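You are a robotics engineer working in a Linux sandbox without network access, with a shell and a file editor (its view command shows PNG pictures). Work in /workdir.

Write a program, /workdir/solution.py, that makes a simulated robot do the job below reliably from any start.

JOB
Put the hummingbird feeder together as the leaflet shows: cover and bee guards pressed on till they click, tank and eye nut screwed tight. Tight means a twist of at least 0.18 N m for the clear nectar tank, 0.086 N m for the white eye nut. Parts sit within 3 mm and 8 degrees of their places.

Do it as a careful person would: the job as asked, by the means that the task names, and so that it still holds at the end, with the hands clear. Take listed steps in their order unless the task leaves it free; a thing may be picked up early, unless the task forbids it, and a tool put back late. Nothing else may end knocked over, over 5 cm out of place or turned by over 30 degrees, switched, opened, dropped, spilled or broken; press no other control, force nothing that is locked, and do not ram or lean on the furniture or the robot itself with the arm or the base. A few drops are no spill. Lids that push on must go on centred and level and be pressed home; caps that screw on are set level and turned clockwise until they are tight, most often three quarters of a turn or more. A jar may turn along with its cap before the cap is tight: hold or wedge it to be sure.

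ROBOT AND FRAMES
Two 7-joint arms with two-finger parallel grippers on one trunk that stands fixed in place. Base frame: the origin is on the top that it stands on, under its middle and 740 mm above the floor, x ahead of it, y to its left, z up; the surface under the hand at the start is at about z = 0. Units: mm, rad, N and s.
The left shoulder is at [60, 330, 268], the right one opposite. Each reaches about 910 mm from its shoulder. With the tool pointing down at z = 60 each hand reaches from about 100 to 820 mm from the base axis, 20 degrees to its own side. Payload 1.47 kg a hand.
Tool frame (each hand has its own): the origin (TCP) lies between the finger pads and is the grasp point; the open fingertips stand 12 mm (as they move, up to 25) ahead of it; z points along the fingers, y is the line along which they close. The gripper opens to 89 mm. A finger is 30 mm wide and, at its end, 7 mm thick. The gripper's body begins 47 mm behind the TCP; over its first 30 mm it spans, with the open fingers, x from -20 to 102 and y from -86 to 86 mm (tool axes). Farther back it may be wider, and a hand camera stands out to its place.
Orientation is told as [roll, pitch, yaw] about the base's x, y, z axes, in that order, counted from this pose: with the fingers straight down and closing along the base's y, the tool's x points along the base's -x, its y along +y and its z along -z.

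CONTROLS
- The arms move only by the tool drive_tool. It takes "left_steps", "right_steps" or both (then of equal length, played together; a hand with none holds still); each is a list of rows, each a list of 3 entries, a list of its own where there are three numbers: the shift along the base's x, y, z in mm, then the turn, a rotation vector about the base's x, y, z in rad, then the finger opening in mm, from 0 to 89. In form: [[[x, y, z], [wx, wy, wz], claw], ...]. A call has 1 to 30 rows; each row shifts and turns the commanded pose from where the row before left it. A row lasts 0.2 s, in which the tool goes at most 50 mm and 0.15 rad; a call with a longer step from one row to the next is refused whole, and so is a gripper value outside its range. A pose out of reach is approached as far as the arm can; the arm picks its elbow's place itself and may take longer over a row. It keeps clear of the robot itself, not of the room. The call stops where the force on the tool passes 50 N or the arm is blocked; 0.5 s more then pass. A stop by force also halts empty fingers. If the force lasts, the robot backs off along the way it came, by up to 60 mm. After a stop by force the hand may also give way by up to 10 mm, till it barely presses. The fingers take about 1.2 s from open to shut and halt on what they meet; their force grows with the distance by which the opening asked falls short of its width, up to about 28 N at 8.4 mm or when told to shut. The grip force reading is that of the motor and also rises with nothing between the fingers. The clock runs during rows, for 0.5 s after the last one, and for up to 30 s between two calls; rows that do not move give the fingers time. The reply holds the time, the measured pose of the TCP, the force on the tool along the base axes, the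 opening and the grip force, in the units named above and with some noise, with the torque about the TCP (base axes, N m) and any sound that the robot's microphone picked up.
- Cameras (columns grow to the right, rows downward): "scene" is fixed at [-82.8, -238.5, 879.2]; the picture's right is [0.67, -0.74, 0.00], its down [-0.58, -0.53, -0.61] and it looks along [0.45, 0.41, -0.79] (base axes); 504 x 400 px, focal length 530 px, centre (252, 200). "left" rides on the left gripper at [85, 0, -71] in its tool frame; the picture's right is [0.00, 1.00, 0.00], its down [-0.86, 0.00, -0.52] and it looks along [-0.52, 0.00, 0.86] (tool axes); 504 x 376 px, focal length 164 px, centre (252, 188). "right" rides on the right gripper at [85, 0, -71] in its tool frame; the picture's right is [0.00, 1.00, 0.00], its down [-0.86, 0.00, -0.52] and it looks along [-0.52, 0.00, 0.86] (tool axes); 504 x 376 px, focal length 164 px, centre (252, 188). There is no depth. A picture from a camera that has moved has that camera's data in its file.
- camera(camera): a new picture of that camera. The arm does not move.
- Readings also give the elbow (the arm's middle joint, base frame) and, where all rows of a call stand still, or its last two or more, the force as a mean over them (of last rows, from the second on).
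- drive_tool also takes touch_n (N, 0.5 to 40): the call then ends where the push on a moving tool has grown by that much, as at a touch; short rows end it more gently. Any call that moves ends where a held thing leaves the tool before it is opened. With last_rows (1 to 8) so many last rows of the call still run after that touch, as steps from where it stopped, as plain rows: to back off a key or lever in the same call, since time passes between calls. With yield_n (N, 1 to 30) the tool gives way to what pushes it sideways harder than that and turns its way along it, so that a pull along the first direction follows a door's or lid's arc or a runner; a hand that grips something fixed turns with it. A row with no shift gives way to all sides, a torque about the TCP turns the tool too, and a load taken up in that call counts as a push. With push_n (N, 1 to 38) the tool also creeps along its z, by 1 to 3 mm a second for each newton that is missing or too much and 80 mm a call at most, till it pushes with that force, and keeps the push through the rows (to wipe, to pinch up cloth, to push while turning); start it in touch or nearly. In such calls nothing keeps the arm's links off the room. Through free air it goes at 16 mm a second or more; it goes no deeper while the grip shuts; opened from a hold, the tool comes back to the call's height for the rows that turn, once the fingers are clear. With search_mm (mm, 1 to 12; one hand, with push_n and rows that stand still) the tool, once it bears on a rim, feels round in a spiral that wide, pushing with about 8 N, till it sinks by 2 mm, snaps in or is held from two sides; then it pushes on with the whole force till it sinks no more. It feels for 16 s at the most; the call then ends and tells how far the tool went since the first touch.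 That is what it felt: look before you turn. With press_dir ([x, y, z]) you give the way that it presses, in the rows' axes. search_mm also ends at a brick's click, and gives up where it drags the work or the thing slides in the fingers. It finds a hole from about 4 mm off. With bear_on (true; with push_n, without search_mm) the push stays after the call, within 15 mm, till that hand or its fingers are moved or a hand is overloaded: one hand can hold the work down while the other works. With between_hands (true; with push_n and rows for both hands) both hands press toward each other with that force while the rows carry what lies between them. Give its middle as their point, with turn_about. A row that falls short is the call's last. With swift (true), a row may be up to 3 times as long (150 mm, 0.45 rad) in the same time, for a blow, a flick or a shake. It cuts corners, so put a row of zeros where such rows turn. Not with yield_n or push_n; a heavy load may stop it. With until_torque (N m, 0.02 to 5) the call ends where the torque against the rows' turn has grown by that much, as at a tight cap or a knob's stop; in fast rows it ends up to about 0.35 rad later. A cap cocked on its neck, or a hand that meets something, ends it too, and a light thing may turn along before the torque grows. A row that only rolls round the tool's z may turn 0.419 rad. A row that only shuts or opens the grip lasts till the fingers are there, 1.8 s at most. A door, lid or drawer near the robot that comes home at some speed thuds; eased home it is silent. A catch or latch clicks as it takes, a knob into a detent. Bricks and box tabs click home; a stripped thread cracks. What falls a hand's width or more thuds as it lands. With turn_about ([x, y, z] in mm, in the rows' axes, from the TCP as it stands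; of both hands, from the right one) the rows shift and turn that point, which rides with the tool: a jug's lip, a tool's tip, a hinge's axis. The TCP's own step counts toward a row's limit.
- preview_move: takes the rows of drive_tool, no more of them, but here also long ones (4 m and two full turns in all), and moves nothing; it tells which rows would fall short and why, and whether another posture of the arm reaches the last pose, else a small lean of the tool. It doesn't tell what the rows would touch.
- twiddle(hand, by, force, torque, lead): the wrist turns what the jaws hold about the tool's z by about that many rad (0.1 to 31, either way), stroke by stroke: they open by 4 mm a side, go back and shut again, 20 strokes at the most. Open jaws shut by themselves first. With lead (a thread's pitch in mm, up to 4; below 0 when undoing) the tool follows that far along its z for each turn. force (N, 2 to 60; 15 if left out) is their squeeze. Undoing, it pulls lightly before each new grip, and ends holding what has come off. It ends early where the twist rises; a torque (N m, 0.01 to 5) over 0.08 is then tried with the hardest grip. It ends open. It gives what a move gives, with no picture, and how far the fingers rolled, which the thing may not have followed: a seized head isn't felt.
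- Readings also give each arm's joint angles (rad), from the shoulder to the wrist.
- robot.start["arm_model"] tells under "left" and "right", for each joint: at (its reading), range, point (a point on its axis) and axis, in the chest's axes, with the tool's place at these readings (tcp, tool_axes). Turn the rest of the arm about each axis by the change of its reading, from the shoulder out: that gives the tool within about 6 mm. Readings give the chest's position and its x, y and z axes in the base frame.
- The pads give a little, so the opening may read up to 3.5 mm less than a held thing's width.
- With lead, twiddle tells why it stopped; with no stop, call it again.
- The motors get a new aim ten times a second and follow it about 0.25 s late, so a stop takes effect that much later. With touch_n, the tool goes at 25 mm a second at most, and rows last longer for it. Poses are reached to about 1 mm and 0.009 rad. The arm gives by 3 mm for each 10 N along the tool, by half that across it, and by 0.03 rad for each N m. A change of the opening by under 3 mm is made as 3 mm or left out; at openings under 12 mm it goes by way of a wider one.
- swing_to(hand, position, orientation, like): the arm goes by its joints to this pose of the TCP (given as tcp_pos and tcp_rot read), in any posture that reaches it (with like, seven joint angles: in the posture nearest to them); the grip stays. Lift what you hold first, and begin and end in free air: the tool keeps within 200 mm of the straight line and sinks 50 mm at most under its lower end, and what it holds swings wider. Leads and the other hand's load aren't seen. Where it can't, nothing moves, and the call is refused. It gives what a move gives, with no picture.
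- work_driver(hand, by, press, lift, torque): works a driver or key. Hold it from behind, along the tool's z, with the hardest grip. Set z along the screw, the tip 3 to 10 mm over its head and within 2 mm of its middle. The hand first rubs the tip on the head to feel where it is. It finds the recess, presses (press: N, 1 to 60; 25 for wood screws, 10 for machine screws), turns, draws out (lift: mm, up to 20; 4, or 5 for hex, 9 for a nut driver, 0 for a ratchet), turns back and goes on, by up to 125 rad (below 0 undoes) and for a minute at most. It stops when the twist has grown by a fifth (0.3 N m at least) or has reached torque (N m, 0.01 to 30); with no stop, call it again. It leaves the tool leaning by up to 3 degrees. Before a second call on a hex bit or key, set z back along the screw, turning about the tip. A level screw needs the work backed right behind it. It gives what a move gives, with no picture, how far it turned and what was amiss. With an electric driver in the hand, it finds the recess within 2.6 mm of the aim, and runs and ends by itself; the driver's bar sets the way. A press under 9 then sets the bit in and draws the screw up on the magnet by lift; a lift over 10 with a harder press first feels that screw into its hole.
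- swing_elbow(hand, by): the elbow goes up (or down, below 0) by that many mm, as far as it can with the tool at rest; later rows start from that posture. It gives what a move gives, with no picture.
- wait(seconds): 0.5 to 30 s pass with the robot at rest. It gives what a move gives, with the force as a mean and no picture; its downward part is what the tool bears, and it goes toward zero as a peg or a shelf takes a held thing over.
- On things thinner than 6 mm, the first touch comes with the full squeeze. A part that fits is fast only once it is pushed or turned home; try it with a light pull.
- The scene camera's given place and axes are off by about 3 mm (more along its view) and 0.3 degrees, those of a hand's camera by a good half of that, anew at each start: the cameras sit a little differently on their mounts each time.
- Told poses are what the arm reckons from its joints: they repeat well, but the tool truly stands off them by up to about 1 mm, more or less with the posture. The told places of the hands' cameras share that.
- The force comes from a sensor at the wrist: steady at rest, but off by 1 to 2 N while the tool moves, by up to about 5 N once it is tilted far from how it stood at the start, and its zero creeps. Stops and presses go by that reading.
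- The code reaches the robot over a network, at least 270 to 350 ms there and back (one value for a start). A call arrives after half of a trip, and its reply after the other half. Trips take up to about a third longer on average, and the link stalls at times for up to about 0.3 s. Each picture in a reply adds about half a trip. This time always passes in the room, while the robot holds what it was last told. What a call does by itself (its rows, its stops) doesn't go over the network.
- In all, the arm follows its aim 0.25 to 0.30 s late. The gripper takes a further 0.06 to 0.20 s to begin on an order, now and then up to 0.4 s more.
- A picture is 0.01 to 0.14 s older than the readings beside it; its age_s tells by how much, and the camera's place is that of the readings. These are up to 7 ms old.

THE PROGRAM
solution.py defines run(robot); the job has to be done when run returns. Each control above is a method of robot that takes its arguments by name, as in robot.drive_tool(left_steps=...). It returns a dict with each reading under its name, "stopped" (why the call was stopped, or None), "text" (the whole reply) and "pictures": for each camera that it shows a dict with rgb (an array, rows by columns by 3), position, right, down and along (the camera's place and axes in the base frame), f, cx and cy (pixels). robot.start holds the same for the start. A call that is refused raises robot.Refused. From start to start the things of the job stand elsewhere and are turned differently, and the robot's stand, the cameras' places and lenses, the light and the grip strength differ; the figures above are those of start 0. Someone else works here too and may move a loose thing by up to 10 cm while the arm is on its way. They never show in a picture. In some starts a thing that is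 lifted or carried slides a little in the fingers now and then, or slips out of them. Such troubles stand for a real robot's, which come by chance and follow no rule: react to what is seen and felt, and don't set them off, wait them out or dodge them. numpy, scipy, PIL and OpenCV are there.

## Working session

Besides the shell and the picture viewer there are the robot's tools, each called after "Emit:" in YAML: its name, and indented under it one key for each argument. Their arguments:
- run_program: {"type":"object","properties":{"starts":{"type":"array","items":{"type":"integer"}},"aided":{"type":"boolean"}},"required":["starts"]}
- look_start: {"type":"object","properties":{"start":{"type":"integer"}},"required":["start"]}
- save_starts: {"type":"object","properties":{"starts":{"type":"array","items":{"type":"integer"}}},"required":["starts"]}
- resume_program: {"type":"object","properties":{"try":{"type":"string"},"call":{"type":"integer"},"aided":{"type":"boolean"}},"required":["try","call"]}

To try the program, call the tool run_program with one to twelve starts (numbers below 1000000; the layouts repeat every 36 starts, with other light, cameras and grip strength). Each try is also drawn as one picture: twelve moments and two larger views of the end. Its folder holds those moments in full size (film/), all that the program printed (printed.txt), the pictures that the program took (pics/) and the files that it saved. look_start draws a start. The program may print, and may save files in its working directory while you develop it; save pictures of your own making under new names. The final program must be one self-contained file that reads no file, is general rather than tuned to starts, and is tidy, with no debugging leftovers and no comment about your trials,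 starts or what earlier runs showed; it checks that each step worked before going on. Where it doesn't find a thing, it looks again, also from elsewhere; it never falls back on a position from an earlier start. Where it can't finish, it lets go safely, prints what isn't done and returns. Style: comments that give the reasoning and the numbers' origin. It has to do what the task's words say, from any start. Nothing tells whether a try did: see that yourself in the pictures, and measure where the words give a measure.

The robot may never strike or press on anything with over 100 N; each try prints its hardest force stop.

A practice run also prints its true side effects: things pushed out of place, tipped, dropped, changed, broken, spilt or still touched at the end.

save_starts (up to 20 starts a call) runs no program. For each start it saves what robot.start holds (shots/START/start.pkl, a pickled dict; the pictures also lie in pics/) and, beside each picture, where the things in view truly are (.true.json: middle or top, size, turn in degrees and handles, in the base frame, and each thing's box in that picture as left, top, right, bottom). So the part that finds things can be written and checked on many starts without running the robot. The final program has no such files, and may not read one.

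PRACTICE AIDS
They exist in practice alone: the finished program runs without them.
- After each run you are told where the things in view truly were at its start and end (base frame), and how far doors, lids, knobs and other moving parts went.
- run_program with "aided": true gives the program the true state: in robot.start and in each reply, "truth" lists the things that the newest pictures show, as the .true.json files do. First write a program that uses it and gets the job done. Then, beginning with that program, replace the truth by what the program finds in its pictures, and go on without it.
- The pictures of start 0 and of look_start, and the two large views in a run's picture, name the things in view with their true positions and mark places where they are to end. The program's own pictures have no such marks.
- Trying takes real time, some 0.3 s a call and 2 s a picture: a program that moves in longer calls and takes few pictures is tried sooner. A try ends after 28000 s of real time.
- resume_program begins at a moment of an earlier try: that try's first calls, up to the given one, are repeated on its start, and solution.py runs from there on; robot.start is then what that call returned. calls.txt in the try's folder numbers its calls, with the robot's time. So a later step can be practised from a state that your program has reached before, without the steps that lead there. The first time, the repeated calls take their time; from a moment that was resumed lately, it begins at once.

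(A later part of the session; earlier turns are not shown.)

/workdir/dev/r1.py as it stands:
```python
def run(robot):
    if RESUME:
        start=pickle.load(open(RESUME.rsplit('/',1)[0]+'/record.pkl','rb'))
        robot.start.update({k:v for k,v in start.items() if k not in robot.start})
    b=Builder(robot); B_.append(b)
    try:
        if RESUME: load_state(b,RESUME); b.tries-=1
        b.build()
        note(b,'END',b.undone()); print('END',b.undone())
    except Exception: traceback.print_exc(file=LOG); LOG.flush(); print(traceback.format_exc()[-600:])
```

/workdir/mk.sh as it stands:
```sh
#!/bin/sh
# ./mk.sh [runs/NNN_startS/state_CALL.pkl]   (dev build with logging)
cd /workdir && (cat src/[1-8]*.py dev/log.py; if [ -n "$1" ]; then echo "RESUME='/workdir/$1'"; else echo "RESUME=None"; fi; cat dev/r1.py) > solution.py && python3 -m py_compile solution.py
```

```bash
cd /workdir && cat src/10_geom.py src/20_parts.py
```

```text
import copy
import itertools
import math
import re

import cv2
import numpy as np
from scipy.spatial import ConvexHull, cKDTree
from scipy.spatial.transform import Rotation

# ======================================================================================
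# Geometry. A pose is a 4 x 4 matrix; lengths are in mm and angles in rad.
# ======================================================================================

PI = math.pi
DEG = PI / 180
EX, EY, EZ = np.eye(3)
DOWN = np.diag([-1.0, 1.0, -1.0])       # the tool's axes at roll = pitch = yaw = 0


def norm(v):
    return float(np.linalg.norm(v))


def unit(v):
    v = np.asarray(v, float)
    return v / max(norm(v), 1e-12)


def rot(w):
    """The matrix of the rotation vector w (Rodrigues' formula)."""
    x, y, z = (float(c) for c in w)
    a = math.sqrt(x * x + y * y + z * z)
    if a < 1e-12:
        return np.eye(3)
    k = np.array([[0, -z, y], [z, 0, -x], [-y, x, 0]]) / a
    return np.eye(3) + math.sin(a) * k + (1 - math.cos(a)) * k @ k


def rotvec(R):
    return Rotation.from_matrix(R[:3, :3]).as_rotvec()


def pose(p=(0, 0, 0), R=None):
    T = np.eye(4)
    T[:3, 3] = p
    if R is not None:
        T[:3, :3] = R
    return T


def spin(axis, angle):
    return pose(R=rot(np.asarray(axis, float) * angle))


def inv(T):
    return pose(-T[:3, :3].T @ T[:3, 3], T[:3, :3].T)


def apply(T, points):
    return np.asarray(points, float) @ T[:3, :3].T + T[:3, 3]


def shifted(T, by):
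    return pose(T[:3, 3] + by, T[:3, :3])


def turned(T, w, about):
    """T turned by the rotation vector w about a point."""
    R = rot(w)
    return pose(about + R @ (T[:3, 3] - about), R @ T[:3, :3])


def angle_between(a, b):
    return math.acos(max(-1.0, min(1.0, float(np.dot(unit(a), unit(b))))))


def align(a, b):
    """The shortest rotation vector that takes direction a to direction b."""
    axis = np.cross(a, b)
    if norm(axis) < 1e-9:
        axis = np.cross(a, EY if abs(unit(a)[1]) < 0.9 else EX)
    return unit(axis) * angle_between(a, b)


def wrap(a):
    return (a + PI) % (2 * PI) - PI


def heading(v):
    return math.atan2(v[1], v[0])


def level(a):
    """The level unit vector with heading a."""
    return np.array([math.cos(a), math.sin(a), 0.0])


def upright(X, z):
    """Pose X set level at height z."""
    return pose((X[0, 3], X[1, 3], z), rot(EZ * heading(X[:3, 0])))


def down(yaw):
    return rot(EZ * yaw) @ DOWN


# Every solid is a closed loft: an array (rings, corners, 3), each ring joined to the next.

def lathe(profile, corners):
    """The solid swept about z by a counter-clockwise outline of (radius, z) points."""
    a = np.arange(corners) * 2 * PI / corners
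    grow = 1 + (PI / corners) ** 2 / 3      # makes the polygon's mean radius the true one
    return np.array([np.c_[max(r, 0.01) * grow * np.cos(a), max(r, 0.01) * grow * np.sin(a),
                           np.full(corners, z)] for r, z in profile])


def prism(outline, z0, z1):
    """The solid over a convex counter-clockwise outline of (x, y) points."""
    outline = np.asarray(outline, float)
    core = outline.mean(0) + 1e-3 * (outline - outline.mean(0))
    return np.array([np.c_[ring, np.full(len(ring), z)]
                     for ring, z in ((core, z0), (outline, z0), (outline, z1), (core, z1))])


def rectangle(x0, x1, y0, y1):
    return np.array([(x1, y0), (x1, y1), (x0, y1), (x0, y0)], float)


def box(x0, x1, y0, y1, z0, z1):
    return prism(rectangle(x0, x1, y0, y1), z0, z1)


def square_lathe(profile):
    """As lathe, with a square section; the profile holds (half width, z)."""
    return np.array([np.c_[rectangle(-1, 1, -1, 1) * max(r, 0.01), np.full(4, z)]
                     for r, z in profile])


class Mesh:
    """The four-cornered faces of some solids, and the edges between them."""

    def __init__(self, solids):
        quads, ends, sides = [], [], []
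        for s in solids:
            ahead, beside = np.roll(s, -1, 0), np.roll(s, -1, 1)
            index = sum(map(len, quads)) + np.arange(s[..., 0].size).reshape(s.shape[:2])
            quads.append(np.stack([s, beside, np.roll(ahead, -1, 1), ahead], 2).reshape(-1, 4, 3))
            # Each edge runs counter-clockwise round the first of its two faces.
            ends += [np.stack(e, 2).reshape(-1, 2, 3) for e in ((s, beside), (ahead, s))]
            sides += [np.stack([index, np.roll(index, 1, k)], 2).reshape(-1, 2) for k in (0, 1)]
        self.quads, ends, sides = (np.concatenate(x) for x in (quads, ends, sides))
        q = self.quads
        cross = np.cross(q[:, 2] - q[:, 0], q[:, 3] - q[:, 1])
        self.areas = np.linalg.norm(cross, axis=1) / 2
        self.normals = cross / np.maximum(2 * self.areas, 1e-12)[:, None]
        # The hair-thin rings that close a solid at its axis are no edges.
        width = np.linalg.norm(q[:, 1] - q[:, 0], axis=1) + np.linalg.norm(q[:, 2] - q[:, 3], axis=1)
        self.real = width > 0.3
        keep = self.real[sides].all(1)
        self.ends, self.sides = ends[keep], sides[keep]
        self.sharp = (self.normals[self.sides[:, 0]] * self.normals[self.sides[:, 1]]).sum(1) < 0.5
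        self.corners = np.unique(q.reshape(-1, 3).round(2), axis=0)

    def cloud(self, spacing):
        """Points all over the surface, about that far apart."""
        out = []
        for q in self.quads[self.real]:
            nu = 1 + math.ceil(max(norm(q[1] - q[0]), norm(q[2] - q[3])) / spacing)
            nv = 1 + math.ceil(max(norm(q[3] - q[0]), norm(q[2] - q[1])) / spacing)
            u, v = np.linspace(0, 1, nu)[:, None, None], np.linspace(0, 1, nv)[None, :, None]
            out.append(((q[0] * (1 - u) + q[1] * u) * (1 - v)
                        + (q[3] * (1 - u) + q[2] * u) * v).reshape(-1, 3))
        out = np.concatenate(out)
        return out[np.unique(np.round(out / spacing), axis=0, return_index=True)[1]]

    def depth(self, eye, rays):
        """For each ray from the eye, the multiple of it that meets the mesh first (inf: none)."""
        q = self.quads - eye
        reach = (self.normals * q[:, 0]).sum(1)
        front = (reach < 0) & self.real
        q, reach = q[front], reach[front]
        if not len(q) or not len(rays):
            return np.full(len(rays), np.inf)
        walls = np.cross(q, np.roll(q, -1, 1)).astype(np.float32)
        r32 = rays.astype(np.float32)
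        inside = r32 @ walls[:, 0].T <= 0
        for k in (1, 2, 3):
            inside &= r32 @ walls[:, k].T <= 0
        i, j = np.nonzero(inside)
        t = reach[j] / np.minimum((rays[i] * self.normals[front][j]).sum(1), -1e-9)
        out = np.full(len(rays), np.inf)
        np.minimum.at(out, i, t)
        return out


# ======================================================================================
# The parts. Their dimensions come from fitting these shapes to close-up pictures.
# A part's z axis points up as it sits in the finished feeder.
# ======================================================================================

class Kind:
    """One kind of thing: its shape, how it can lie and where it can be gripped.

    fold: the order of its symmetry about z (0: round). lies: for each way it can lie, the
    direction in it that then points down; the first is the one it is best fitted from. grips:
    (middle, closing axis, width, how far the face reaches beyond its middle, cost), without their
    symmetric twins. creases: whether its inner edges are crisp enough to be measured. glare: the
    width of a shiny floor in it, which mirrors the room instead of showing its colour. bore: the
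    radius of a hole in its underside that looks dark.
    """

    def __init__(self, name, colour, solids, fold, weight_at, lies, grips=(), count=1,
                 creases=True, glare=0.0, bore=0.0):
        self.name, self.colour, self.fold, self.count = name, colour, fold, count
        self.solids, self.mesh, self.creases, self.glare = solids, Mesh(solids), creases, glare
        self.weight_at, self.bore = np.array(weight_at, float), bore
        corners = self.mesh.corners
        self.hull = corners[ConvexHull(corners).vertices]
        self.middle = (corners.min(0) + corners.max(0)) / 2
        if fold != 1:
            self.middle[:2] = 0
        self.radius = float(np.linalg.norm(corners - self.middle, axis=1).max())
        self.cell = self.radius / (12 if self.radius < 40 else 22)      # of its outline templates
        self.fine = self.mesh.cloud(0.7 * self.cell)
        self.cloud = self.mesh.cloud(max(2.0, self.radius / 22))        # for collision checks
        self.lies = [unit(d) for d in lies]
        self.grips, self.falls = grips, {}
        self.box = np.c_[corners.min(0), corners.max(0)].reshape(1, 6)

    def settle(self, d):
        """Set down with direction d lowest, it topples till its weight can sink no further."""
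        d, step = unit(d), 0.04
        arms = self.hull - self.weight_at
        ring = np.arange(36) * PI / 18
        while step > 1e-3:
            u = unit(np.cross(d, EY if abs(d[1]) < 0.9 else EX))
            near = d * math.cos(step) + math.sin(step) * (np.outer(np.cos(ring), u)
                                                          + np.outer(np.sin(ring), np.cross(d, u)))
            heights = (arms @ near.T).max(0)
            if heights.min() < (arms @ d).max() - 1e-3:
                d = near[heights.argmin()]
            else:
                step /= 2
        return d

    def falls_to(self, d):
        """The index of the way of lying that it topples into from there (None: another)."""
        key = tuple(np.round(d, 2))
        if key not in self.falls:
            lie, off = self.lie_of(self.lying(self.settle(d), 0, (0, 0)))
            self.falls[key] = lie if off < 10 * DEG else None
        return self.falls[key]

    def lying(self, d, yaw, xy):
        """Its pose on the table with direction d pointing down and its middle over xy."""
        R = rot(EZ * yaw) @ rot(align(d, -EZ))
        return pose(np.r_[np.asarray(xy)[:2] - (R @ self.middle)[:2], (self.hull @ d).max()], R)

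    def spins(self, steps):
        """The turns about its own z that leave it looking the same."""
        n = self.fold or steps
        return [spin(EZ, 2 * PI * k / n) for k in range(n)]

    def turn_between(self, X, Y):
        """The angle by which two of its poses differ to the eye."""
        if self.fold == 0:
            return angle_between(X[:3, 2], Y[:3, 2])
        return min(norm(rotvec(inv(X) @ Y @ S)) for S in self.spins(1))

    def lie_of(self, X):
        """The index of the way of lying nearest to pose X, and the angle to it."""
        d = -X[2, :3]
        if self.fold == 0:
            errors = [abs(angle_between(d, EZ) - angle_between(e, EZ)) for e in self.lies]
        else:
            errors = [min(angle_between(d, S[:3, :3] @ e) for S in self.spins(1))
                      for e in self.lies]
        return int(np.argmin(errors)), min(errors)


def fourfold(*solids):
    return [apply(spin(EZ, k * PI / 2), s) for k in range(4) for s in solids]


def holed(outer, inner, z0, z1):
    return np.array([np.c_[ring, np.full(len(ring), z)]
                     for ring, z in ((inner, z0), (outer, z0), (outer, z1), (inner, z1))])


def petal():
    a = np.arange(12) * PI / 6
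    return prism(np.c_[11.8 + 5.4 * np.cos(a), 6.1 * np.sin(a)], 7.8, 10.4)


def holder_block():
    ring = np.array([level(PI / 4 + k * PI / 8)[:2] for k in range(16)])
    return holed(34 * ring / np.abs(ring).max(1)[:, None], 17 * ring, 0, 22)


DECK, COLLAR_TOP, TUBE_TOP = 12.0, 30.0, 31.0       # heights on the cover
TUBE_AT, SOCKET_AT = 46.0, 75.0                     # radii on the cover
COVER_SEAT = 16.0                                   # the cover's height once it has clicked
TANK_TOP, STEM_TOP = 122.0, 170.0                   # heights on the tank, from its mouth
UPRIGHT, UPTURNED, ON_SIDE = (0, 0, -1), (0, 0, 1), (1, 0, 0)

BASIN = Kind("basin", "red",
             [lathe([(0, 0), (59, 0), (61.4, 24), (59.2, 24), (56.8, 2.5), (0, 2.5)], 48)],
             0, (0, 0, 7), [UPRIGHT], [((0, 60, 20), EY, 4.0, 0, 0)])
COVER = Kind("cover", "red",
             [lathe([(0, 0), (65.6, 0), (65.6, DECK), (21, DECK), (21, COLLAR_TOP),
                     (17.1, COLLAR_TOP), (17.1, DECK), (0, DECK)], 48)]
             + fourfold(holed(rectangle(62, 83, -8, 8),
                              rectangle(SOCKET_AT - 3.6, SOCKET_AT + 3.6, -3.6, 3.6), 0, DECK + 0.1),
                        lathe([(0, 9), (4.2, 9), (4.2, 28.5), (1.7, TUBE_TOP), (0, TUBE_TOP)], 12)
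                        + TUBE_AT * EX),
             4, (0, 0, 11), [UPRIGHT], [((0, 0, 24), level(k * PI / 8), 42.0, 0, 0) for k in range(4)])
# The cover clicked onto the basin, in the cover's frame.
BOWL = Kind("covered basin", "red", COVER.solids + [BASIN.solids[0] - COVER_SEAT * EZ],
            4, (0, 0, 0), [UPRIGHT], COVER.grips)
PERCH = Kind("perch", "green",
             [box(-6.3, 6.3, -6.3, 6.3, 0, 13.6),
              square_lathe([(0, -11.6), (2.4, -11.6), (3.2, -10.8), (3.2, 1), (0, 1)]),
              box(5, 33, -2.45, 2.45, 0.3, 4.2),
              apply(pose((33, 0, 2.4), rot(EX * PI / 2)),
                    lathe([(0, -20), (2.6, -20), (2.6, 20), (0, 20)], 12))],
             1, (8.4, 0, 4),
             [(0.355, 0, -0.935), (0.3, 0, 0.954), (-0.35, 0.937, 0), (-0.35, -0.937, 0),
              (-0.32, 0.885, -0.34), (-0.32, -0.885, -0.34)],
             [((0, 0, 7.5), EY, 13.0, 3, 0), ((0, 0, 10), EX, 13.0, 2, 0.6),
              ((33, 14, 2.4), EX, 5.2, 0, 1.0), ((33, -14, 2.4), EX, 5.2, 0, 1.0)],
             count=4, creases=False)
# Five petals: one pad bears on a petal's tip, the other on the two petals opposite.
FLOWER = Kind("flower", "white",
              [lathe([(4.7, 0), (8.1, 0), (8.1, 11.2), (4.7, 11.2)], 20)]
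              + [apply(spin(EZ, k * 2 * PI / 5), petal()) for k in range(5)],
              5, (0, 0, 7.0), [UPRIGHT, UPTURNED],
              [((1, 0, 9), EX, 32.4, 0, 0), ((0, 0, 2), EX, 16.2, 1, 0.5),
               ((1, -3, 9), level(18 * DEG), 33.4, 0, 1.5)], count=4)
GUARD = Kind("bee guard", "yellow",
             [lathe([(0, 0), (7.9, 0), (7.9, 10.7), (6.3, 10.8), (5.3, 13.5), (1.5, 15.6),
                     (0, 15.6)], 20)],
             0, (0, 0, 6), [UPRIGHT, ON_SIDE, UPTURNED],
             [((0, 0, 7), EY, 16.0, 1, 0), ((0, 0, 10), EY, 16.0, 1, 1.0)],
             count=4, creases=False, bore=4.6)
TANK = Kind("tank", "white",
            [lathe([(0, 0), (15.8, 0), (15.8, 21.6), (26.8, 35.5), (26.8, 110), (25.2, 116),
                    (20.8, 120.4), (14.8, TANK_TOP), (4, TANK_TOP), (4, STEM_TOP - 1.5),
                    (2.5, STEM_TOP), (0, STEM_TOP)], 32)],
            0, (0, 0, 70), [UPRIGHT, ON_SIDE],
            [((0, 0, z), EY, 54.0, 0, abs(z - 70) / 100) for z in (70, 90, 108)], creases=False)
HAT = Kind("rain hat", "red",
           [lathe([(4.1, 14), (12, 14), (59, 0), (61.8, 0), (61.8, 2), (12, 17.1), (12, 30),
                   (4.1, 30)], 48)],
           0, (0, 0, 10), [UPRIGHT], [((0, 0, 27), EY, 24.0, 0, 0)])
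MOAT = Kind("ant moat", "green",
            [lathe([(4.25, 0), (20, 0), (23, 20), (21.2, 20), (18.5, 2.5), (8, 2.5), (8, 22),
                    (4.25, 22)], 32)],
            0, (0, 0, 8), [UPRIGHT, UPTURNED, (0.99, 0, -0.15)], [((0, 0, 18), EY, 46.0, 0, 0), ((0, 0, 6), EY, 43.0, 0, 1.0)],
            glare=14.0)
NUT = Kind("eye nut", "white",
           [lathe([(3.9, 0), (11.1, 0), (11.1, 14.3), (8.7, 16.3), (0, 16.3), (0, 10), (3.9, 10)], 24),
            apply(pose((0, 0, 28), rot(EX * PI / 2)),
                  lathe([(6.9, -4.1), (14.7, -4.1), (14.7, 4.1), (6.9, 4.1)], 24))],
           2, (0, 0, 17), [UPRIGHT, (0, 0.974, 0.225), (0.992, 0, -0.128)],
           [((0, 0, 36), EY, 8.2, 0, 0), ((0, 0, 28), EX, 29.4, 0.5, 0.3),
            ((0, 0, 7), EX, 22.2, 2, 0), ((0, 0, 21.35), EZ, 42.7, 4, 3.0)])
PARTS = [BASIN, COVER, PERCH, FLOWER, GUARD, TANK, HAT, MOAT, NUT]

# The wooden holders and the leaflet are only in the way.
BLOCK = Kind("wooden block", "wood", [holder_block()], 4, (0, 0, 10), [UPRIGHT])
BAR = Kind("wooden bar", "wood", [box(-135, 135, -20, 20, 0, 18)], 2, (0, 0, 9), [UPRIGHT])
KINDS = PARTS + [BLOCK, BAR]
# An A3 sheet leaning back by 30 degrees; x points from its foot to its back.
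LEAFLET_FACE = pose((0, 0, 4), rot(EY * 30 * DEG))
LEAFLET = Kind("leaflet", "paper", [apply(LEAFLET_FACE, box(0, 3, -210, 210, 0, 298))],
               1, (75, 0, 130), [], creases=False)


class Thing:
    """One thing on the table. seat: its pose on the cover, once it has been fitted."""

    def __init__(self, kind, X):
        self.kind, self.X, self.seat = kind, X, None
        self.rating, self.range = 0.0, np.inf
        self.moved = False      # whether the robot has put it where it lies

    @property
    def middle(self):
        return apply(self.X, self.kind.middle)
```

```bash
cd /workdir && cat src/40_vision.py
```

```text
# ======================================================================================
# Seeing. Things are found by their colour and outline and then measured by fitting their
# model's edges to the pictures.
# ======================================================================================

# For each colour, a mix of red, green and blue that is high on it and low on all else nearby.
CONTRAST = {"red": (1, -1, 0), "green": (-1, 1, 0), "yellow": (0, 1, -1), "white": (0, 0, 1),
            "wood": (1.5, 0, -0.5), "paper": (1, 0, -1)}
GRID = 4        # px: what hides the table is worked out on a grid this coarse
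SQUARE = np.ones((2, 2), np.uint8)


def ramp(x, zero_at, one_at):
    return np.clip((x - zero_at) / (one_at - zero_at), 0, 1)


def sample(image, uv, mode=cv2.INTER_LINEAR):
    """The image at the pixel positions uv (rows, columns, 2); 0 outside it."""
    uv = np.clip(uv, -1e4, 1e4).astype(np.float32)
    return cv2.remap(image, uv[..., 0], uv[..., 1], mode)


class Table:
    """The table's top: a rectangle with corners low and high in the level frame X."""

    def __init__(self, X, low, high):
        self.X, self.low, self.high = X, low, high

    def inside(self, points):
        """How far the points lie inside its edge."""
        xy = apply(inv(self.X), points)[..., :2]
        return np.minimum(xy - self.low, self.high - xy).min(-1)


class Picture:
    """A picture with the place of its camera. mount: the error of a hand camera's seat (shift
    and turn, tool axes), shared by all its pictures so that a calibration reaches them all."""

    def __init__(self, shot, robot_shapes, tool=None, opening=89.0, mount=None):
        self.rgb = np.asarray(shot["rgb"], np.float32)
        self.size = np.array(self.rgb.shape[1::-1])
        self.f, self.centre = shot["f"], np.array([shot["cx"], shot["cy"]]) - 0.5
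        axes = np.array([shot["right"], shot["down"], shot["along"]], float).T
        self.told = pose(shot["position"], Rotation.from_matrix(axes).as_matrix())
        self.tool, self.mount, self.robot_shapes = tool, mount, robot_shapes
        self.own = []       # the hand in front of its own camera
        if tool is not None:
            boxes = np.r_[finger_boxes(opening), HAND_BOXES[:3]]
            self.own = [(Mesh([box(*b) for b in boxes]), tool)]
        self.table, self.cache = None, {}
        self.place()

    def place(self):
        self.eye, self.axes = self.told[:3, 3], self.told[:3, :3]
        if self.tool is not None:
            R = self.tool[:3, :3]
            self.eye, self.axes = self.eye + R @ self.mount[:3], rot(R @ self.mount[3:]) @ self.axes

    def in_hand(self):
        """The same picture with the tool's frame for the base frame."""
        twin, back = copy.copy(self), inv(self.tool)
        twin.eye, twin.axes = apply(back, self.eye), back[:3, :3] @ self.axes
        twin.own = [(self.own[0][0], np.eye(4))]
        return twin

    def project(self, points):
        q = (points - self.eye) @ self.axes
        return q[..., :2] / np.maximum(q[..., 2:], 1e-3) * self.f + self.centre

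    def rays(self, uv):
        flat = (np.asarray(uv, float) - self.centre) / self.f
        return np.concatenate([flat, np.ones_like(flat[..., :1])], -1) @ self.axes.T

    def on_plane(self, uv, z):
        rays = self.rays(uv)
        return self.eye + rays * (z - self.eye[2]) / np.minimum(rays[..., 2:], -1e-6)

    def contains(self, uv, border=3):
        return ((uv > border) & (uv < self.size - 1 - border)).all(-1)

    def depth(self, mesh, X, rays):
        return mesh.depth(apply(inv(X), self.eye), rays @ X[:3, :3])

    def kept(self, key, make):
        if key not in self.cache:
            self.cache[key] = make()
        return self.cache[key]

    def contrast(self, colour):
        mix = CONTRAST.get(colour, (1 / 3, 1 / 3, 1 / 3))
        return self.kept(("contrast", colour), lambda: self.rgb @ np.array(mix, np.float32))

    def open_view(self, leaflet=None):
        """1 where the picture looks down past the robot (and the leaflet), else 0."""
        def make():
            u, v = np.meshgrid(*(np.arange(GRID / 2, n, GRID) for n in self.size))
            rays = self.rays(np.stack([u, v], -1)).reshape(-1, 3)
            rays /= np.linalg.norm(rays, axis=1)[:, None]
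            hidden = rays[:, 2] > -0.2
            for mesh, X in self.own + ([] if leaflet is None else [(LEAFLET.mesh, leaflet)]):
                hidden |= np.isfinite(self.depth(mesh, X, rays))
            for *centre, radius in self.robot_shapes:
                ball = centre - self.eye
                if norm(ball) > radius + 15:
                    along, touch = rays @ ball, math.sqrt(ball @ ball - radius ** 2)
                    meets = along - np.sqrt(np.maximum(along ** 2 - touch ** 2, 0))
                    hidden |= (along > touch) & (self.eye[2] + meets * rays[:, 2] > 0)
            hidden = cv2.dilate(hidden.reshape(u.shape).astype(np.uint8), np.ones((3, 3), np.uint8))
            return 1 - cv2.resize(hidden, tuple(map(int, self.size)),
                                  interpolation=cv2.INTER_NEAREST).astype(np.float32)
        return self.kept(("open", None if leaflet is None else leaflet.tobytes()), make)

    def tones(self):
        """log(red / green), log(green / blue) and log(blue), each less that of the grey table,
        which takes out the camera's exposure and colour cast. The last is scaled up where the
        picture is so bright that white can't rise as far over the table as it usually does."""
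        def make():
            rgb = cv2.GaussianBlur(self.rgb, (0, 0), 0.6) + 6
            some = rgb[::3, ::3]
            grey = ((some.min(2) > 0.75 * some.max(2)) & (some.max(2) < 215)
                    & (self.open_view()[::3, ::3] > 0))
            if self.table is not None:      # other tables stand near by, and some are greyish too
                uv = np.stack(np.meshgrid(*(np.arange(0, n, 3) for n in self.size)), -1)
                ours = grey & (self.table.inside(self.on_plane(uv, 0)) > 0)
                grey = ours if ours.sum() > 200 else grey
            table = np.median(some[grey], 0) if grey.sum() > 200 else np.full(3, 100, np.float32)
            r, g, b = cv2.split(np.log(rgb / table))
            return r - g, g - b, b * max(1.0, 0.55 / math.log(261 / table[2]))
        return self.kept("tones", make)

    def share(self, colour):
        """How far each pixel has that colour, 0 to 1. The bounds lie between the tones measured
        on the things: white (0, 0.05, 0.8), wood (0.1, 0.26, 0.4), yellow (0.2, 1.0, -0.8), green
        (-0.55, 0.45, -0.6), red (over 1, about 0) and the table (0, 0, -0.3 to 0.2)."""
        def make():
            a, b, light = self.tones()
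            if colour == "red":
                return ramp(a, 0.5, 0.85) * ramp(b, 0.65, 0.45)
            if colour == "green":
                return ramp(a, -0.12, -0.26) * ramp(b, 0.0, 0.12)
            if colour == "yellow":
                return ramp(b, 0.4, 0.65) * ramp(a, 0.6, 0.45) * ramp(a, -0.12, 0.0)
            if colour == "white":
                return ramp(light, 0.22, 0.45) * ramp(np.abs(a), 0.25, 0.15) * ramp(a + b, 0.25, 0.16)
            if colour == "wood":        # in a bright picture its top is burnt out to white
                return np.maximum(ramp(self.rgb[..., 1], 235, 250), ramp(a + b, 0.14, 0.24)
                                  * ramp(a, 0.6, 0.45) * ramp(a, -0.1, -0.04) * ramp(b, 0.7, 0.5))
            if colour == "paper":
                return (ramp(a + b, 0.1, 0.18) * ramp(a, 0.5, 0.35) * ramp(a, 0.0, 0.04)
                        * ramp(b, 0.45, 0.35))
            return ramp(np.abs(a), 0.16, 0.1) * ramp(np.abs(b), 0.18, 0.12) * ramp(light, 0.5, 0.35)
        return self.kept(("share", colour), make)

    def silhouette(self, things, grow):
        """1 where the things' outlines, grown by so many px, cover the picture."""
        mask = np.zeros(self.rgb.shape[:2], np.uint8)
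        for thing in things:
            for solid in thing.kind.solids:
                points = apply(thing.X, solid.reshape(-1, 3))
                if ((points - self.eye) @ self.axes[:, 2]).min() > 5:
                    uv = np.clip(self.project(points), -3000, 3000).round().astype(np.int32)
                    cv2.fillConvexPoly(mask, cv2.convexHull(uv), 1)
        return cv2.dilate(mask, np.ones((2 * grow + 1,) * 2, np.uint8)).astype(np.float32)


def model_edges(kind, X, picture, hiders, creases):
    """Points on the edges that the picture should show: places, pixels, outward normals in the
    picture, and which of them lie on the thing's outline."""
    mesh = kind.mesh
    front = (mesh.normals * (mesh.quads[:, 0] - apply(inv(X), picture.eye))).sum(1) < 0
    first, second = front[mesh.sides].T
    chosen = np.nonzero((first != second) | (first & second & mesh.sharp & creases))[0]
    ends = apply(X, mesh.ends[chosen])
    uv = picture.project(ends)
    seen = picture.contains(uv, -200).all(1)
    chosen, ends, along = chosen[seen], ends[seen], (uv[:, 1] - uv[:, 0])[seen]
    if not len(chosen):
        return np.zeros((0, 3)), np.zeros((0, 2)), np.zeros((0, 2)), np.zeros(0, bool)
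    length = np.linalg.norm(along, axis=1) + 1e-9
    run = np.cumsum(length)
    at = np.arange(0.5, run[-1], max(1.5, run[-1] / 600))
    k = np.searchsorted(run, at)
    t = ((run[k] - at) / length[k])[:, None]
    points = ends[k, 0] * t + ends[k, 1] * (1 - t)
    normals = along[k, ::-1] * (-1, 1) / (length[k] * np.where(first[chosen[k]], 1, -1))[:, None]
    uv, rays = picture.project(points), points - picture.eye
    keep = picture.contains(uv)
    limit = 1 - 0.4 / np.linalg.norm(rays, axis=1)
    for other_mesh, Y in [(mesh, X)] + picture.own + hiders:
        keep[keep] = picture.depth(other_mesh, Y, rays[keep]) > limit[keep]
    points, uv, normals = points[keep], uv[keep], normals[keep]
    outline = np.isinf(picture.depth(mesh, X, picture.rays(uv + 1.2 * normals)))
    keep = outline | creases
    return points[keep], uv[keep], normals[keep], outline[keep]


def picture_edges(picture, colour, uv, normals, outline, reach):
    """How far along each normal the nearest strong edge lies (px), and how much it counts.

    On the outline the thing's colour must fall off outward; inside, any step in brightness does."""
    steps = np.arange(-reach - 0.75, reach + 0.8, 0.25)
    line = uv[:, None] + normals[:, None] * steps[None, :, None]
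    tint, light = (sample(picture.contrast(c), line, cv2.INTER_CUBIC) for c in (colour, None))
    fall = np.where(outline[:, None], tint[:, :-6] - tint[:, 6:],
                    np.abs(light[:, :-6] - light[:, 6:]))
    steps = steps[3:-3]
    peak = np.zeros(fall.shape, bool)
    peak[:, 1:-1] = (fall[:, 1:-1] >= fall[:, :-2]) & (fall[:, 1:-1] > fall[:, 2:])
    nearness = np.exp(-0.5 * (steps / np.where(outline, reach, 1.2)[:, None]) ** 2)
    j = np.clip(np.argmax(fall * peak * nearness, 1), 1, len(steps) - 2)
    row = np.arange(len(j))
    y0, y1, y2 = fall[row, j - 1], fall[row, j] * peak[row, j], fall[row, j + 1]
    offset = steps[j] + 0.25 * np.clip(0.5 * (y0 - y2) / np.minimum(y0 - 2 * y1 + y2, -1e-6), -1, 1)
    usual = max(float(np.median(y1[outline])) if outline.any() else 0.0, 10.0)
    return offset, np.where(outline, ramp(y1, max(3.0, 0.15 * usual), usual), ramp(y1, 8, 30))


MOUNT_SPREAD = np.array([2, 2, 2, 0.004, 0.004, 0.004])     # of a hand camera's seat, as told


def fit(kind, X, pictures, spread=(20, 20, 20, 0.5, 0.5, 0.5), reaches=(5, 3, 2, 1.5), axes=None,
        others=(), mount=None):
    """Moves pose X till the model's edges lie on the pictures' edges (Gauss-Newton).

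    spread: how far the middle and the turn may be expected to differ from X, along the given
    axes (else the base's). reaches: px searched in each round. With a mount, the camera's seat
    is fitted too. Gives the pose and the share of the outline that was found where expected."""
    start, bias, found = X, 0.0, 0.0
    frame = np.kron(np.eye(2), np.eye(3) if axes is None else axes)
    prior = frame @ np.diag(1 / np.square(np.asarray(spread, float))) @ frame.T
    middle = apply(X, kind.middle)
    hiders = [(t.kind.mesh, t.X) for t in others
              if norm(t.middle - middle) < t.kind.radius + kind.radius + 40]
    for reach in reaches:
        terms = []
        for picture in pictures:
            points, uv, normals, outline = model_edges(kind, X, picture, hiders,
                                                       kind.creases and reach <= 2)
            if outline.sum() >= 8:
                offset, weight = picture_edges(picture, kind.colour, uv, normals, outline, reach)
                terms.append((picture, apply(inv(X), points), uv + normals * offset[:, None],
                              normals, outline, weight))
        if not terms:
            return X, 0.0
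        for _ in range(3):
            # The unknowns: the pose (6), how much blur swells the outline (1), the mount (6).
            middle = apply(X, kind.middle)
            H, g = np.zeros((13, 13)), np.zeros(13)
            H[:6, :6], H[6, 6], H[7:, 7:] = prior, 1 / 0.15 ** 2, np.diag(MOUNT_SPREAD ** -2.0)
            g[:6] = prior @ np.r_[middle - apply(start, kind.middle),
                                  rotvec(X[:3, :3] @ start[:3, :3].T)]
            g[6] = H[6, 6] * bias
            if mount is not None:
                g[7:] = H[7:, 7:] @ mount
            hits = []
            for picture, local, edge, normals, outline, weight in terms:
                points = apply(X, local)
                q = (points - picture.eye) @ picture.axes
                miss = ((picture.project(points) - edge) * normals).sum(1) + bias * outline
                slope = (np.c_[normals, -(normals * q[:, :2]).sum(1) / q[:, 2]]
                         * picture.f / q[:, 2:]) @ picture.axes.T
                J = np.c_[slope, np.cross(points - middle, slope), outline, np.zeros((len(q), 6))]
                if mount is not None:
                    R = picture.tool[:3, :3]
                    J[:, 7:] = -np.c_[slope @ R, np.cross(points - picture.eye, slope) @ R]
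                # Neighbouring points err alike: a picture counts as 40 points good to 0.3 px.
                w = weight / (1 + (miss / (0.35 * reach)) ** 2) * min(1, 40 / len(q)) / 0.3 ** 2
                H += J.T @ (J * w[:, None])
                g += J.T @ (miss * w)
                hits.append(((np.abs(miss) < 1.0) & (weight > 0))[outline])
            step = -np.linalg.solve(H, g)
            X, bias = shifted(turned(X, step[3:6], middle), step[:3]), bias + step[6]
            if mount is not None:
                mount += step[7:]
                for picture in pictures:
                    picture.place()
            found = float(np.concatenate(hits).mean())
    return X, found


def match(kind, guesses, near, reach, views):
    """Slides each guessed pose up to reach mm over the table and scores its outline against the
    pixels of its colour (overlap over union, nearby). views: (picture, mask of usable pixels).
    Gives (score, pose) at each guess's best place, the best first."""
    cell, z = kind.cell, near[2]
    slide = int(round(reach / cell))
    clouds = np.array([apply(X, kind.fine) for X in guesses])
    ring = np.ones((2 * round(max(4, 0.2 * min(kind.radius, 70)) / cell) + 1,) * 2, np.uint8)
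    patch = cv2.getStructuringElement(cv2.MORPH_ELLIPSE, (2 * round(kind.glare / 2 / cell) + 1,) * 2)
    totals = np.zeros((len(guesses), 3, 2 * slide + 1, 2 * slide + 1), np.float32)
    for picture, usable in views:
        # Both the picture and the guesses are cast from the camera onto the plane at height z.
        eye = picture.eye
        scale = (eye[2] - z) / np.maximum(eye[2] - clouds[..., 2:], 0.4 * (eye[2] - z))
        cells = np.round((eye[:2] + (clouds[..., :2] - eye[:2]) * scale - near[:2]) / cell).astype(int)
        half = int(np.abs(cells).max()) + len(ring) // 2 + 1
        ticks = np.arange(-half - slide, half + slide + 1) * cell
        x, y = np.meshgrid(near[0] + ticks, near[1] + ticks)
        uv = picture.project(np.stack([x, y, np.full(x.shape, z)], -1))
        known = sample(usable, uv)
        colour = cv2.morphologyEx(sample(picture.share(kind.colour), uv) * known,
                                  cv2.MORPH_CLOSE, patch) * known
        for total, spots in zip(totals, cells + half):
            shape = np.zeros((2 * half + 1,) * 2, np.float32)
            shape[spots[:, 1], spots[:, 0]] = 1
            shape = cv2.erode(cv2.dilate(shape, SQUARE, anchor=(0, 0)), SQUARE, anchor=(1, 1))
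            total += np.array([cv2.matchTemplate(image, template, cv2.TM_CCORR) for image, template in
                               ((colour, shape), (known, shape),
                                (colour, cv2.dilate(shape, ring) - shape))]) / shape.sum()
    both, seen, beside = totals.transpose(1, 0, 2, 3)
    # Of an outline that is mostly hidden, the hidden part counts against it.
    scores = both / (np.maximum(seen, 0.6 * len(views)) + beside)
    out = []
    for X, score in zip(guesses, scores):
        j, i = np.unravel_index(score.argmax(), score.shape)
        out.append((float(score[j, i]), shifted(X, np.array([i - slide, j - slide, 0]) * cell)))
    return sorted(out, key=lambda pair: -pair[0])


def shading_error(kind, X, picture):
    """How far the brightness of its middle is from what pose X foretells. Against its rim, the
    middle has about 0.85, but only 0.13 where the camera looks into the bore."""
    core, rim = (kind.middle + size * (kind.fine - kind.middle) for size in (0.35, 0.8))
    eye = apply(inv(X), picture.eye)
    underside = eye + (core - eye) * eye[2] / (eye[2] - core[:, 2:])
    in_bore = (eye[2] < 0) & (np.linalg.norm(underside[:, :2], axis=1) < kind.bore)
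    core, rim = (sample(picture.contrast(None), picture.project(apply(X, points))[None])
                 for points in (core, rim))
    return abs(core.mean() / max(np.percentile(rim, 80), 1) - 0.85 + 0.72 * in_bore.mean())


def guesses_for(kind, near, lies=None):
    """Its poses at that place, for each way of lying and in yaw steps that move its ends little."""
    out = []
    for d in kind.lies if lies is None else lies:
        fold = kind.fold if abs(d[2]) > 0.999 else 1
        count = math.ceil((24 if kind.radius < 40 else 60) / fold) if fold else 1
        out += [kind.lying(d, 2 * PI * k / (count * max(fold, 1)), near) for k in range(count)]
    return out


def find_leaflet(pictures):
    """The pose at which the most paper is seen on the leaflet's face, with none beside it and the
    table before it; None where there is no such pose."""
    y, s = (a.ravel() for a in np.meshgrid(np.linspace(-195, 195, 9), np.linspace(12, 286, 7)))
    face = apply(LEAFLET_FACE, np.c_[0 * y, y, s])
    s = np.linspace(20, 280, 5)
    round_it = apply(LEAFLET_FACE, np.r_[np.c_[0 * s, 0 * s - 235, s], np.c_[0 * s, 0 * s + 235, s],
                                         np.c_[0 * s, s * 1.4 - 210, 0 * s + 325]])
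    before = np.c_[np.full(9, -25.0), np.linspace(-195, 195, 9), np.zeros(9)]
    maps = []
    for p in pictures:
        paper, seen = np.maximum(p.share("paper"), 0.4 * p.share("red")), p.open_view()
        maps.append([cv2.blur(m * seen, (5, 5)) for m in
                     (paper - 0.4, -paper, 1.5 * (p.share("table") - 0.6))])

    def scores(places, yaw):
        total = 0
        for picture, three in zip(pictures, maps):
            for points, image in zip((face, round_it, before), three):
                world = places[:, None] + points @ rot(EZ * yaw).T
                total = total + sample(image, picture.project(world)).sum(1)
        return total

    def best(centre, span, step, yaws):
        x, y = (a.ravel() for a in np.meshgrid(*[np.arange(-span, span + 1, step)] * 2))
        places = centre + np.c_[x, y, 0 * x]
        table = np.array([scores(places, yaw) for yaw in yaws])
        i, j = np.unravel_index(table.argmax(), table.shape)
        return table[i, j], places[j], yaws[i]

    _, place, yaw = best(np.array([400.0, 0, 0]), 700, 35, np.arange(-PI, PI, 12 * DEG))
    _, place, yaw = best(place, 60, 10, yaw + np.arange(-15, 16, 3) * DEG)
    score, place, yaw = best(place, 12, 3, yaw + np.arange(-3, 4) * DEG)
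    if score < 8:
        return None
    return fit(LEAFLET, pose(place, rot(EZ * yaw)), pictures, (8, 8, 0.1, 1e-3, 1e-3, 0.04),
               (8, 5, 3))[0]
```

```bash
cd /workdir && cat src/45_scene.py; cat dev/ed.py
```

```text
# ======================================================================================
# What lies where
# ======================================================================================

ON_TABLE = (5, 5, 1.0, 0.01, 0.01, 0.3)     # how far a lying thing may be off its guessed pose
ANY_WAY = (5, 5, 5, 0.3, 0.3, 0.3)          # the same for one that is propped up on another
BELIEVED, CLEAR = 0.3, 0.5                  # ratings: it is there; its pose is beyond doubt
CLOSE = 280.0                               # a camera this near tells how a small part lies
TABLE_MIDDLE = np.array([350.0, 0, 0])      # of what the two arms reach
PROBES = np.array([(1, 0, 0), (-1, 0, 0), (0, 1, 0), (0, -1, 0), (0, 0, 0.5)])
ALL_WAYS = [unit(d) for d in itertools.product((-1, 0, 1), repeat=3) if any(d)]


class Chart:
    """A square of the table seen from above; each place is taken mostly from the nearest picture."""

    def __init__(self, pictures, leaflet, centre, half, cell, z=10.0):
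        self.pictures, self.cell = pictures, cell
        ticks = np.arange(-half, half, cell)
        x, y = np.meshgrid(centre[0] + ticks, centre[1] + ticks)
        self.places = np.stack([x, y, np.full(x.shape, z)], -1)
        self.pixels = [p.project(self.places).astype(np.float32) for p in pictures]
        self.weights = [sample(p.open_view(leaflet), uv)
                        * (500 / np.linalg.norm(self.places - p.eye, axis=-1)) ** 4
                        for p, uv in zip(pictures, self.pixels)]

    def of(self, image):
        """The chart of image(picture). Where no picture is within about a metre it fades to 0."""
        return (sum(sample(image(p), uv) * w for p, uv, w in zip(self.pictures, self.pixels, self.weights))
                / np.maximum(sum(self.weights), 0.1))

    def patches(self, mask):
        """The connected patches of a mask, each as the places that it covers."""
        count, labels = cv2.connectedComponents(mask.astype(np.uint8))
        places, labels = self.places[labels > 0], labels[labels > 0]
        return [places[labels == k] for k in range(1, count)]


class Scene:
    """The things on the table, kept up to date from the pictures."""

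    def __init__(self):
        self.things, self.leaflet = [], None
        self.log = []
        self.table = None
        self.hints = []             # (colour, place) of patches that no thing accounts for

    def loose(self, kind):
        return [t for t in self.things if t.kind is kind and t.seat is None]

    def missing(self):
        have = [t.kind for t in self.things]
        have += [BASIN, COVER] * have.count(BOWL)
        return [kind for kind in KINDS if have.count(kind) < kind.count]

    def chart_table(self, pictures):
        """The leaflet stands square on the table. From the place before it, the table goes on in
        each direction till there is a row with hardly any grey in it."""
        X = pose(TABLE_MIDDLE) if self.leaflet is None else self.leaflet @ pose((-250, 0, 0))
        for _ in range(2):      # the second time the pictures know which grey is the table's
            chart = Chart(pictures, self.leaflet, X[:3, 3], 1200, 10.0)
            grey = chart.of(lambda p: p.share("table")) > 0.6
            xy = apply(inv(X), chart.places)[..., :2]
            # Parts and the arms' feet can cover two thirds of a short row, and half of a long one.
            low, high = np.array([-350.0, -250]), np.array([450.0, 250])
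            for k, least in ((1, 0.15), (0, 0.33)):
                band = (xy[..., 1 - k] > low[1 - k]) & (xy[..., 1 - k] < high[1 - k])
                rows = np.round(xy[..., k][band] / 12).astype(int) + 150
                share = np.bincount(rows, grey[band], 301) / (np.bincount(rows, None, 301) + 1)
                bare = np.nonzero(share < least)[0] - 150
                low[k], high[k] = 12 * (bare[bare < 0].max() + 1), 12 * (bare[bare >= 0].min() - 1)
            self.table = Table(X, low, high)
            for picture in pictures:
                picture.table = self.table
                picture.cache = {key: image for key, image in picture.cache.items() if key[0] == "open"}

    def on_table(self, place, margin):
        """Whether a place is that far from the table's edge and from the leaflet."""
        if self.table.inside(place) < margin:
            return False
        if self.leaflet is not None:
            x, y, _ = apply(inv(self.leaflet), place)
            if x > 15 - margin and abs(y) < 205 + margin:
                return False
        return True

    def views(self, points, pictures, others):
        """The nearest pictures in which most of the points are in plain sight."""
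        out, middle = [], points.mean(0)
        for picture in sorted(pictures, key=lambda p: norm(p.eye - middle)):
            if len(out) == 3 or (len(out) == 2 and norm(picture.eye - middle) > 1.5 * norm(out[0].eye - middle)):
                break
            seen = sample(picture.open_view(self.leaflet), picture.project(points)[None])[0] > 0.5
            for t in others:
                if (t.middle[2] > middle[2] + 15
                        and segment_distances(picture.eye, middle, t.middle[None])[0] < t.kind.radius):
                    seen &= picture.depth(t.kind.mesh, t.X, points - picture.eye) > 0.9
            if seen.mean() > 0.5:
                out.append(picture)
        return out

    def masks(self, kind, near, pictures, others):
        """Each picture with the pixels that show neither the robot nor another known thing."""
        out = []
        for picture in pictures:
            mask = picture.open_view(self.leaflet)
            for t in others:
                if norm(t.middle - near) < t.kind.radius + kind.radius + 60:
                    shown = 1 if t.kind.colour == kind.colour else picture.share(t.kind.colour)
                    mask = mask * (1 - picture.silhouette([t], 0) * shown)
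            out.append((picture, mask))
        return out

    def overlap(self, thing, pictures, reach):
        """How well a known thing's outline lies on its colour, within reach of its place."""
        others = [t for t in self.things if t is not thing]
        masks = self.masks(thing.kind, thing.middle, pictures, others)
        return match(thing.kind, [thing.X], thing.middle, reach, masks)[0][0]

    def rate(self, kind, X, pictures, others, spread=ON_TABLE):
        """Fits a pose and rates it, 0 to 1, by its overlap with its colour and the edges found."""
        X, found = fit(kind, X, pictures, spread, (3, 2, 1.5), others=others)
        thing = Thing(kind, X)
        masks = self.masks(kind, thing.middle, pictures, others)
        overlap = match(kind, [X], thing.middle, 0, masks)[0][0]
        thing.rating = found * overlap
        thing.range = min(norm(p.eye - thing.middle) for p in pictures)
        low = apply(X, kind.hull)[:, 2].min()
        if abs(low) < 4:        # heights are seen less exactly than that; it lies on the table
            thing.X = shifted(X, -low * EZ)
        if low > 2.5 and spread is ON_TABLE:        # it can hardly float, so it may lie otherwise
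            thing.rating -= 0.05
        if kind.bore:       # its outline is much the same either way up, and it is seldom upturned
            errors = np.array([shading_error(kind, X, picture) for picture in pictures])
            thing.rating -= 0.4 * np.maximum(errors - 0.2, 0).mean() + 0.1 * (X[2, 2] < -0.5)
        thing.marks = (round(overlap, 2), round(found, 2), len(pictures))
        return thing

    def best_of(self, kind, guesses, near, reach, pictures, others, spread=ON_TABLE):
        """Fits the best matching guess for each way of lying, and the next best others that
        differ from those; gives their ratings."""
        ranked = match(kind, guesses, near, reach, self.masks(kind, near, pictures, others))
        good = [X for score, X in ranked if score >= max(0.25, 0.8 * ranked[0][0])]
        tried = list({kind.lie_of(X)[0]: X for X in good[::-1]}.values())
        for X in good:
            if len(tried) < 4 and all(kind.turn_between(X, Y) > 0.4 for Y in tried):
                tried.append(X)
        return [self.rate(kind, X, pictures, others, spread) for X in tried]

    def identify(self, kind, near, reach, pictures, others):
        """The thing of that kind that explains the pictures best within reach of a point."""
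        guesses = guesses_for(kind, near)
        near = apply(guesses[-1], kind.middle)
        views = self.views(near + 0.5 * kind.radius * PROBES, pictures, others)
        if not views:
            return None
        found = self.best_of(kind, guesses, near, reach, views, others)
        if (kind.radius < 35 and len(views) > 1 and norm(views[0].eye - near) < CLOSE
                and all(t.rating < CLEAR for t in found)):
            found += self.propped_up(kind, near, reach, views, others)
        # From afar, where they can't be told apart, the usual way of lying is the likelier.
        return max(found, key=lambda t: t.rating + 0.1 * (t.range > CLOSE and kind.lie_of(t.X)[0] == 0),
                   default=None)

    def standing_tank(self, near, pictures):
        """A standing tank is so tall that its patch on the chart lies far from its foot, which is
        where charts at several heights agree. It stands on the table or 5 mm higher, in the block."""
        charts = [Chart(pictures, self.leaflet, near, 200, 4.0, z) for z in (40, 75, 110)]
        white = np.min([chart.of(lambda p: p.share("white")) for chart in charts], 0)
        x, y, _ = charts[0].places.reshape(-1, 3)[cv2.blur(white, (9, 9)).argmax()]
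        X = pose((x, y, 3))
        near = apply(X, TANK.middle)
        views = self.views(near + 0.5 * TANK.radius * PROBES, pictures, self.things)
        return self.best_of(TANK, [X], near, 20, views, self.things, (5, 5, 3, 0.02, 0.02, 0.01)) if views else []

    def stand_tank(self):
        """Its foot is hard to see, so the height of a standing tank is taken from what it is on."""
        for tank in self.loose(TANK):
            if tank.X[2, 2] > 0.99 and tank.X[2, 3] < 10:
                held = any(norm((t.middle - tank.middle)[:2]) < 20 for t in self.loose(BLOCK))
                tank.X = shifted(tank.X, (5 * held - tank.X[2, 3]) * EZ)

    def propped_up(self, kind, near, reach, views, others):
        """Tries all ways of lying, at the height where the views' patches of colour coincide."""
        best, masks = (0.0, near), self.masks(kind, near, views, others)
        images = [p.share(kind.colour) * mask for p, mask in masks]
        for z in np.arange(6, 60, 3.0):
            chart = Chart(views, self.leaflet, near, kind.radius + 15, 1.5, z)
            both = np.min([sample(image, uv) for image, uv in zip(images, chart.pixels)], 0)
            if both.sum() > best[0]:
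                best = (both.sum(), np.tensordot(both, chart.places, 2) / both.sum())
        if best[0] < 20:
            return []
        guesses = [shifted(X, best[1] - apply(X, kind.middle))
                   for X in guesses_for(kind, near, kind.lies + ALL_WAYS)]
        found = self.best_of(kind, guesses, best[1], min(reach, 10), views, others, ANY_WAY)
        for thing in found:
            thing.rating -= 0.05        # more freedom fits a little better in any case
        return found

    def confirm(self, thing, pictures, anew=False):
        """Measures a known thing again if the pictures are good enough; forgets it if it is gone."""
        kind, others = thing.kind, [t for t in self.things if t is not thing]
        views = self.views(thing.middle + 0.5 * kind.radius * PROBES, pictures, others)
        if not views:
            return
        distance = norm(views[0].eye - thing.middle)
        if not anew and (len(views) < 2 or distance > 0.8 * thing.range):
            if distance > 450 or self.overlap(thing, views, 3) > 0.25:
                return
        lying = kind.lie_of(thing.X)[1] < 0.1
        found = [self.rate(kind, thing.X, views, others, ON_TABLE if lying else ANY_WAY)]
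        if anew or thing.range > CLOSE or found[0].rating < max(CLEAR, 0.85 * thing.rating):
            found.append(self.identify(kind, thing.middle, 10, views, others))
        best = max((t for t in found if t is not None), key=lambda t: t.rating)
        if best.rating < BELIEVED:
            self.things.remove(thing)
        else:
            thing.X, thing.rating, thing.range = best.X, best.rating, best.range
            thing.marks = best.marks

    def seeds(self, colour, chart):
        """(Middle, radius) of the patches of a colour that no known thing accounts for."""
        known = [t for t in self.things if t.kind.colour == colour or "wood" == colour
                 or (t.kind.colour, colour) == ("wood", "white")]
        mask = chart.of(lambda p: p.share(colour) * (1 - p.silhouette(known, 2))) > 0.35
        mask = cv2.morphologyEx(mask.astype(np.uint8), cv2.MORPH_CLOSE, np.ones((3, 3), np.uint8))
        least = 0.3 * min(kind.radius for kind in KINDS if kind.colour == colour)
        seeds = [(patch.mean(0), chart.cell * math.sqrt(len(patch) / PI)) for patch in chart.patches(mask)]
        return [(near, size) for near, size in seeds if least < size < 130 and self.on_table(near, 12)]

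    def search(self, colour, chart):
        """Adds the things that the patches of one colour show; gives how many."""
        found, before = [], len(self.things)
        for near, size in self.seeds(colour, chart):
            self.hints.append((colour, near))
            found += [self.identify(kind, near, 6 + size, chart.pictures, self.things) for kind in KINDS
                      if kind.colour == colour and 0.2 * kind.radius < size < 2 * kind.radius + 3]
            if colour in ("white", "wood") and size > 12 and TANK in self.missing():
                found += self.standing_tank(near, chart.pictures)
        # Parts in the feeder are no loose ones, even where it has turned unseen.
        seated = [t for t in self.things if t.seat is not None]
        found = [t for t in found if t is not None and sum(s.kind is t.kind for s in seated) < t.kind.count
                 and all(norm((s.middle - t.middle)[:2]) > 15 for s in seated if s.kind is t.kind)]
        self.log += found

        def belief(thing):      # one too many of a kind needs better proof
            return thing.rating - 0.2 * (thing.kind not in self.missing())

        while found and belief(max(found, key=belief)) > BELIEVED:
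            best = max(found, key=belief)
            self.things.append(best)
            found = [t for t in found if norm((t.middle - best.middle)[:2])
                     > 0.5 * (t.kind.radius + best.kind.radius)]
        return len(self.things) - before

    def update(self, pictures, centre, half, target=None):
        """Checks the loose things round a place against the pictures and looks for new ones."""
        for thing in sorted(self.things, key=lambda t: t is not target):
            if (thing.seat is None and thing.kind is not BOWL
                    and norm((thing.middle - centre)[:2]) < half + thing.kind.radius):
                self.confirm(thing, pictures, thing is target)
        chart = Chart(pictures, self.leaflet, centre, half, 1.5 if half < 300 else 3.0)
        for _ in range(3):      # things that touch make one patch and come to light in turn
            self.hints = []
            if not sum([self.search(c, chart) for c in ("wood", "red", "white", "green", "yellow")]):
                break
        self.stand_tank()
def sub(p,old,new,cnt=1):
    s=open(p).read(); assert old in s,(p,old); open(p,'w').write(s.replace(old,new,cnt))
def between(p,a,b,new):
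    s=open(p).read(); i=s.index(a); j=s.index(b,i) if b else len(s); open(p,'w').write(s[:i]+new+s[j:])
G,PA,RO,V,SC,RI,P,M,L,J=('/workdir/src/'+n+'.py' for n in '10_geom 20_parts 30_robot 40_vision 45_scene 50_rig 60_plan 70_move 75_look 80_job'.split())
```

```bash
cd /workdir && ./mk.sh && echo built && free -m | head -2 && du -sh runs && df -h /workdir | tail -1
```

```text
built
               total        used        free      shared  buff/cache   available
Mem:            3984         382        3485          13         348        3602
4.4G	runs
/dev/vda        252G  6.2G   75G   8% /
```

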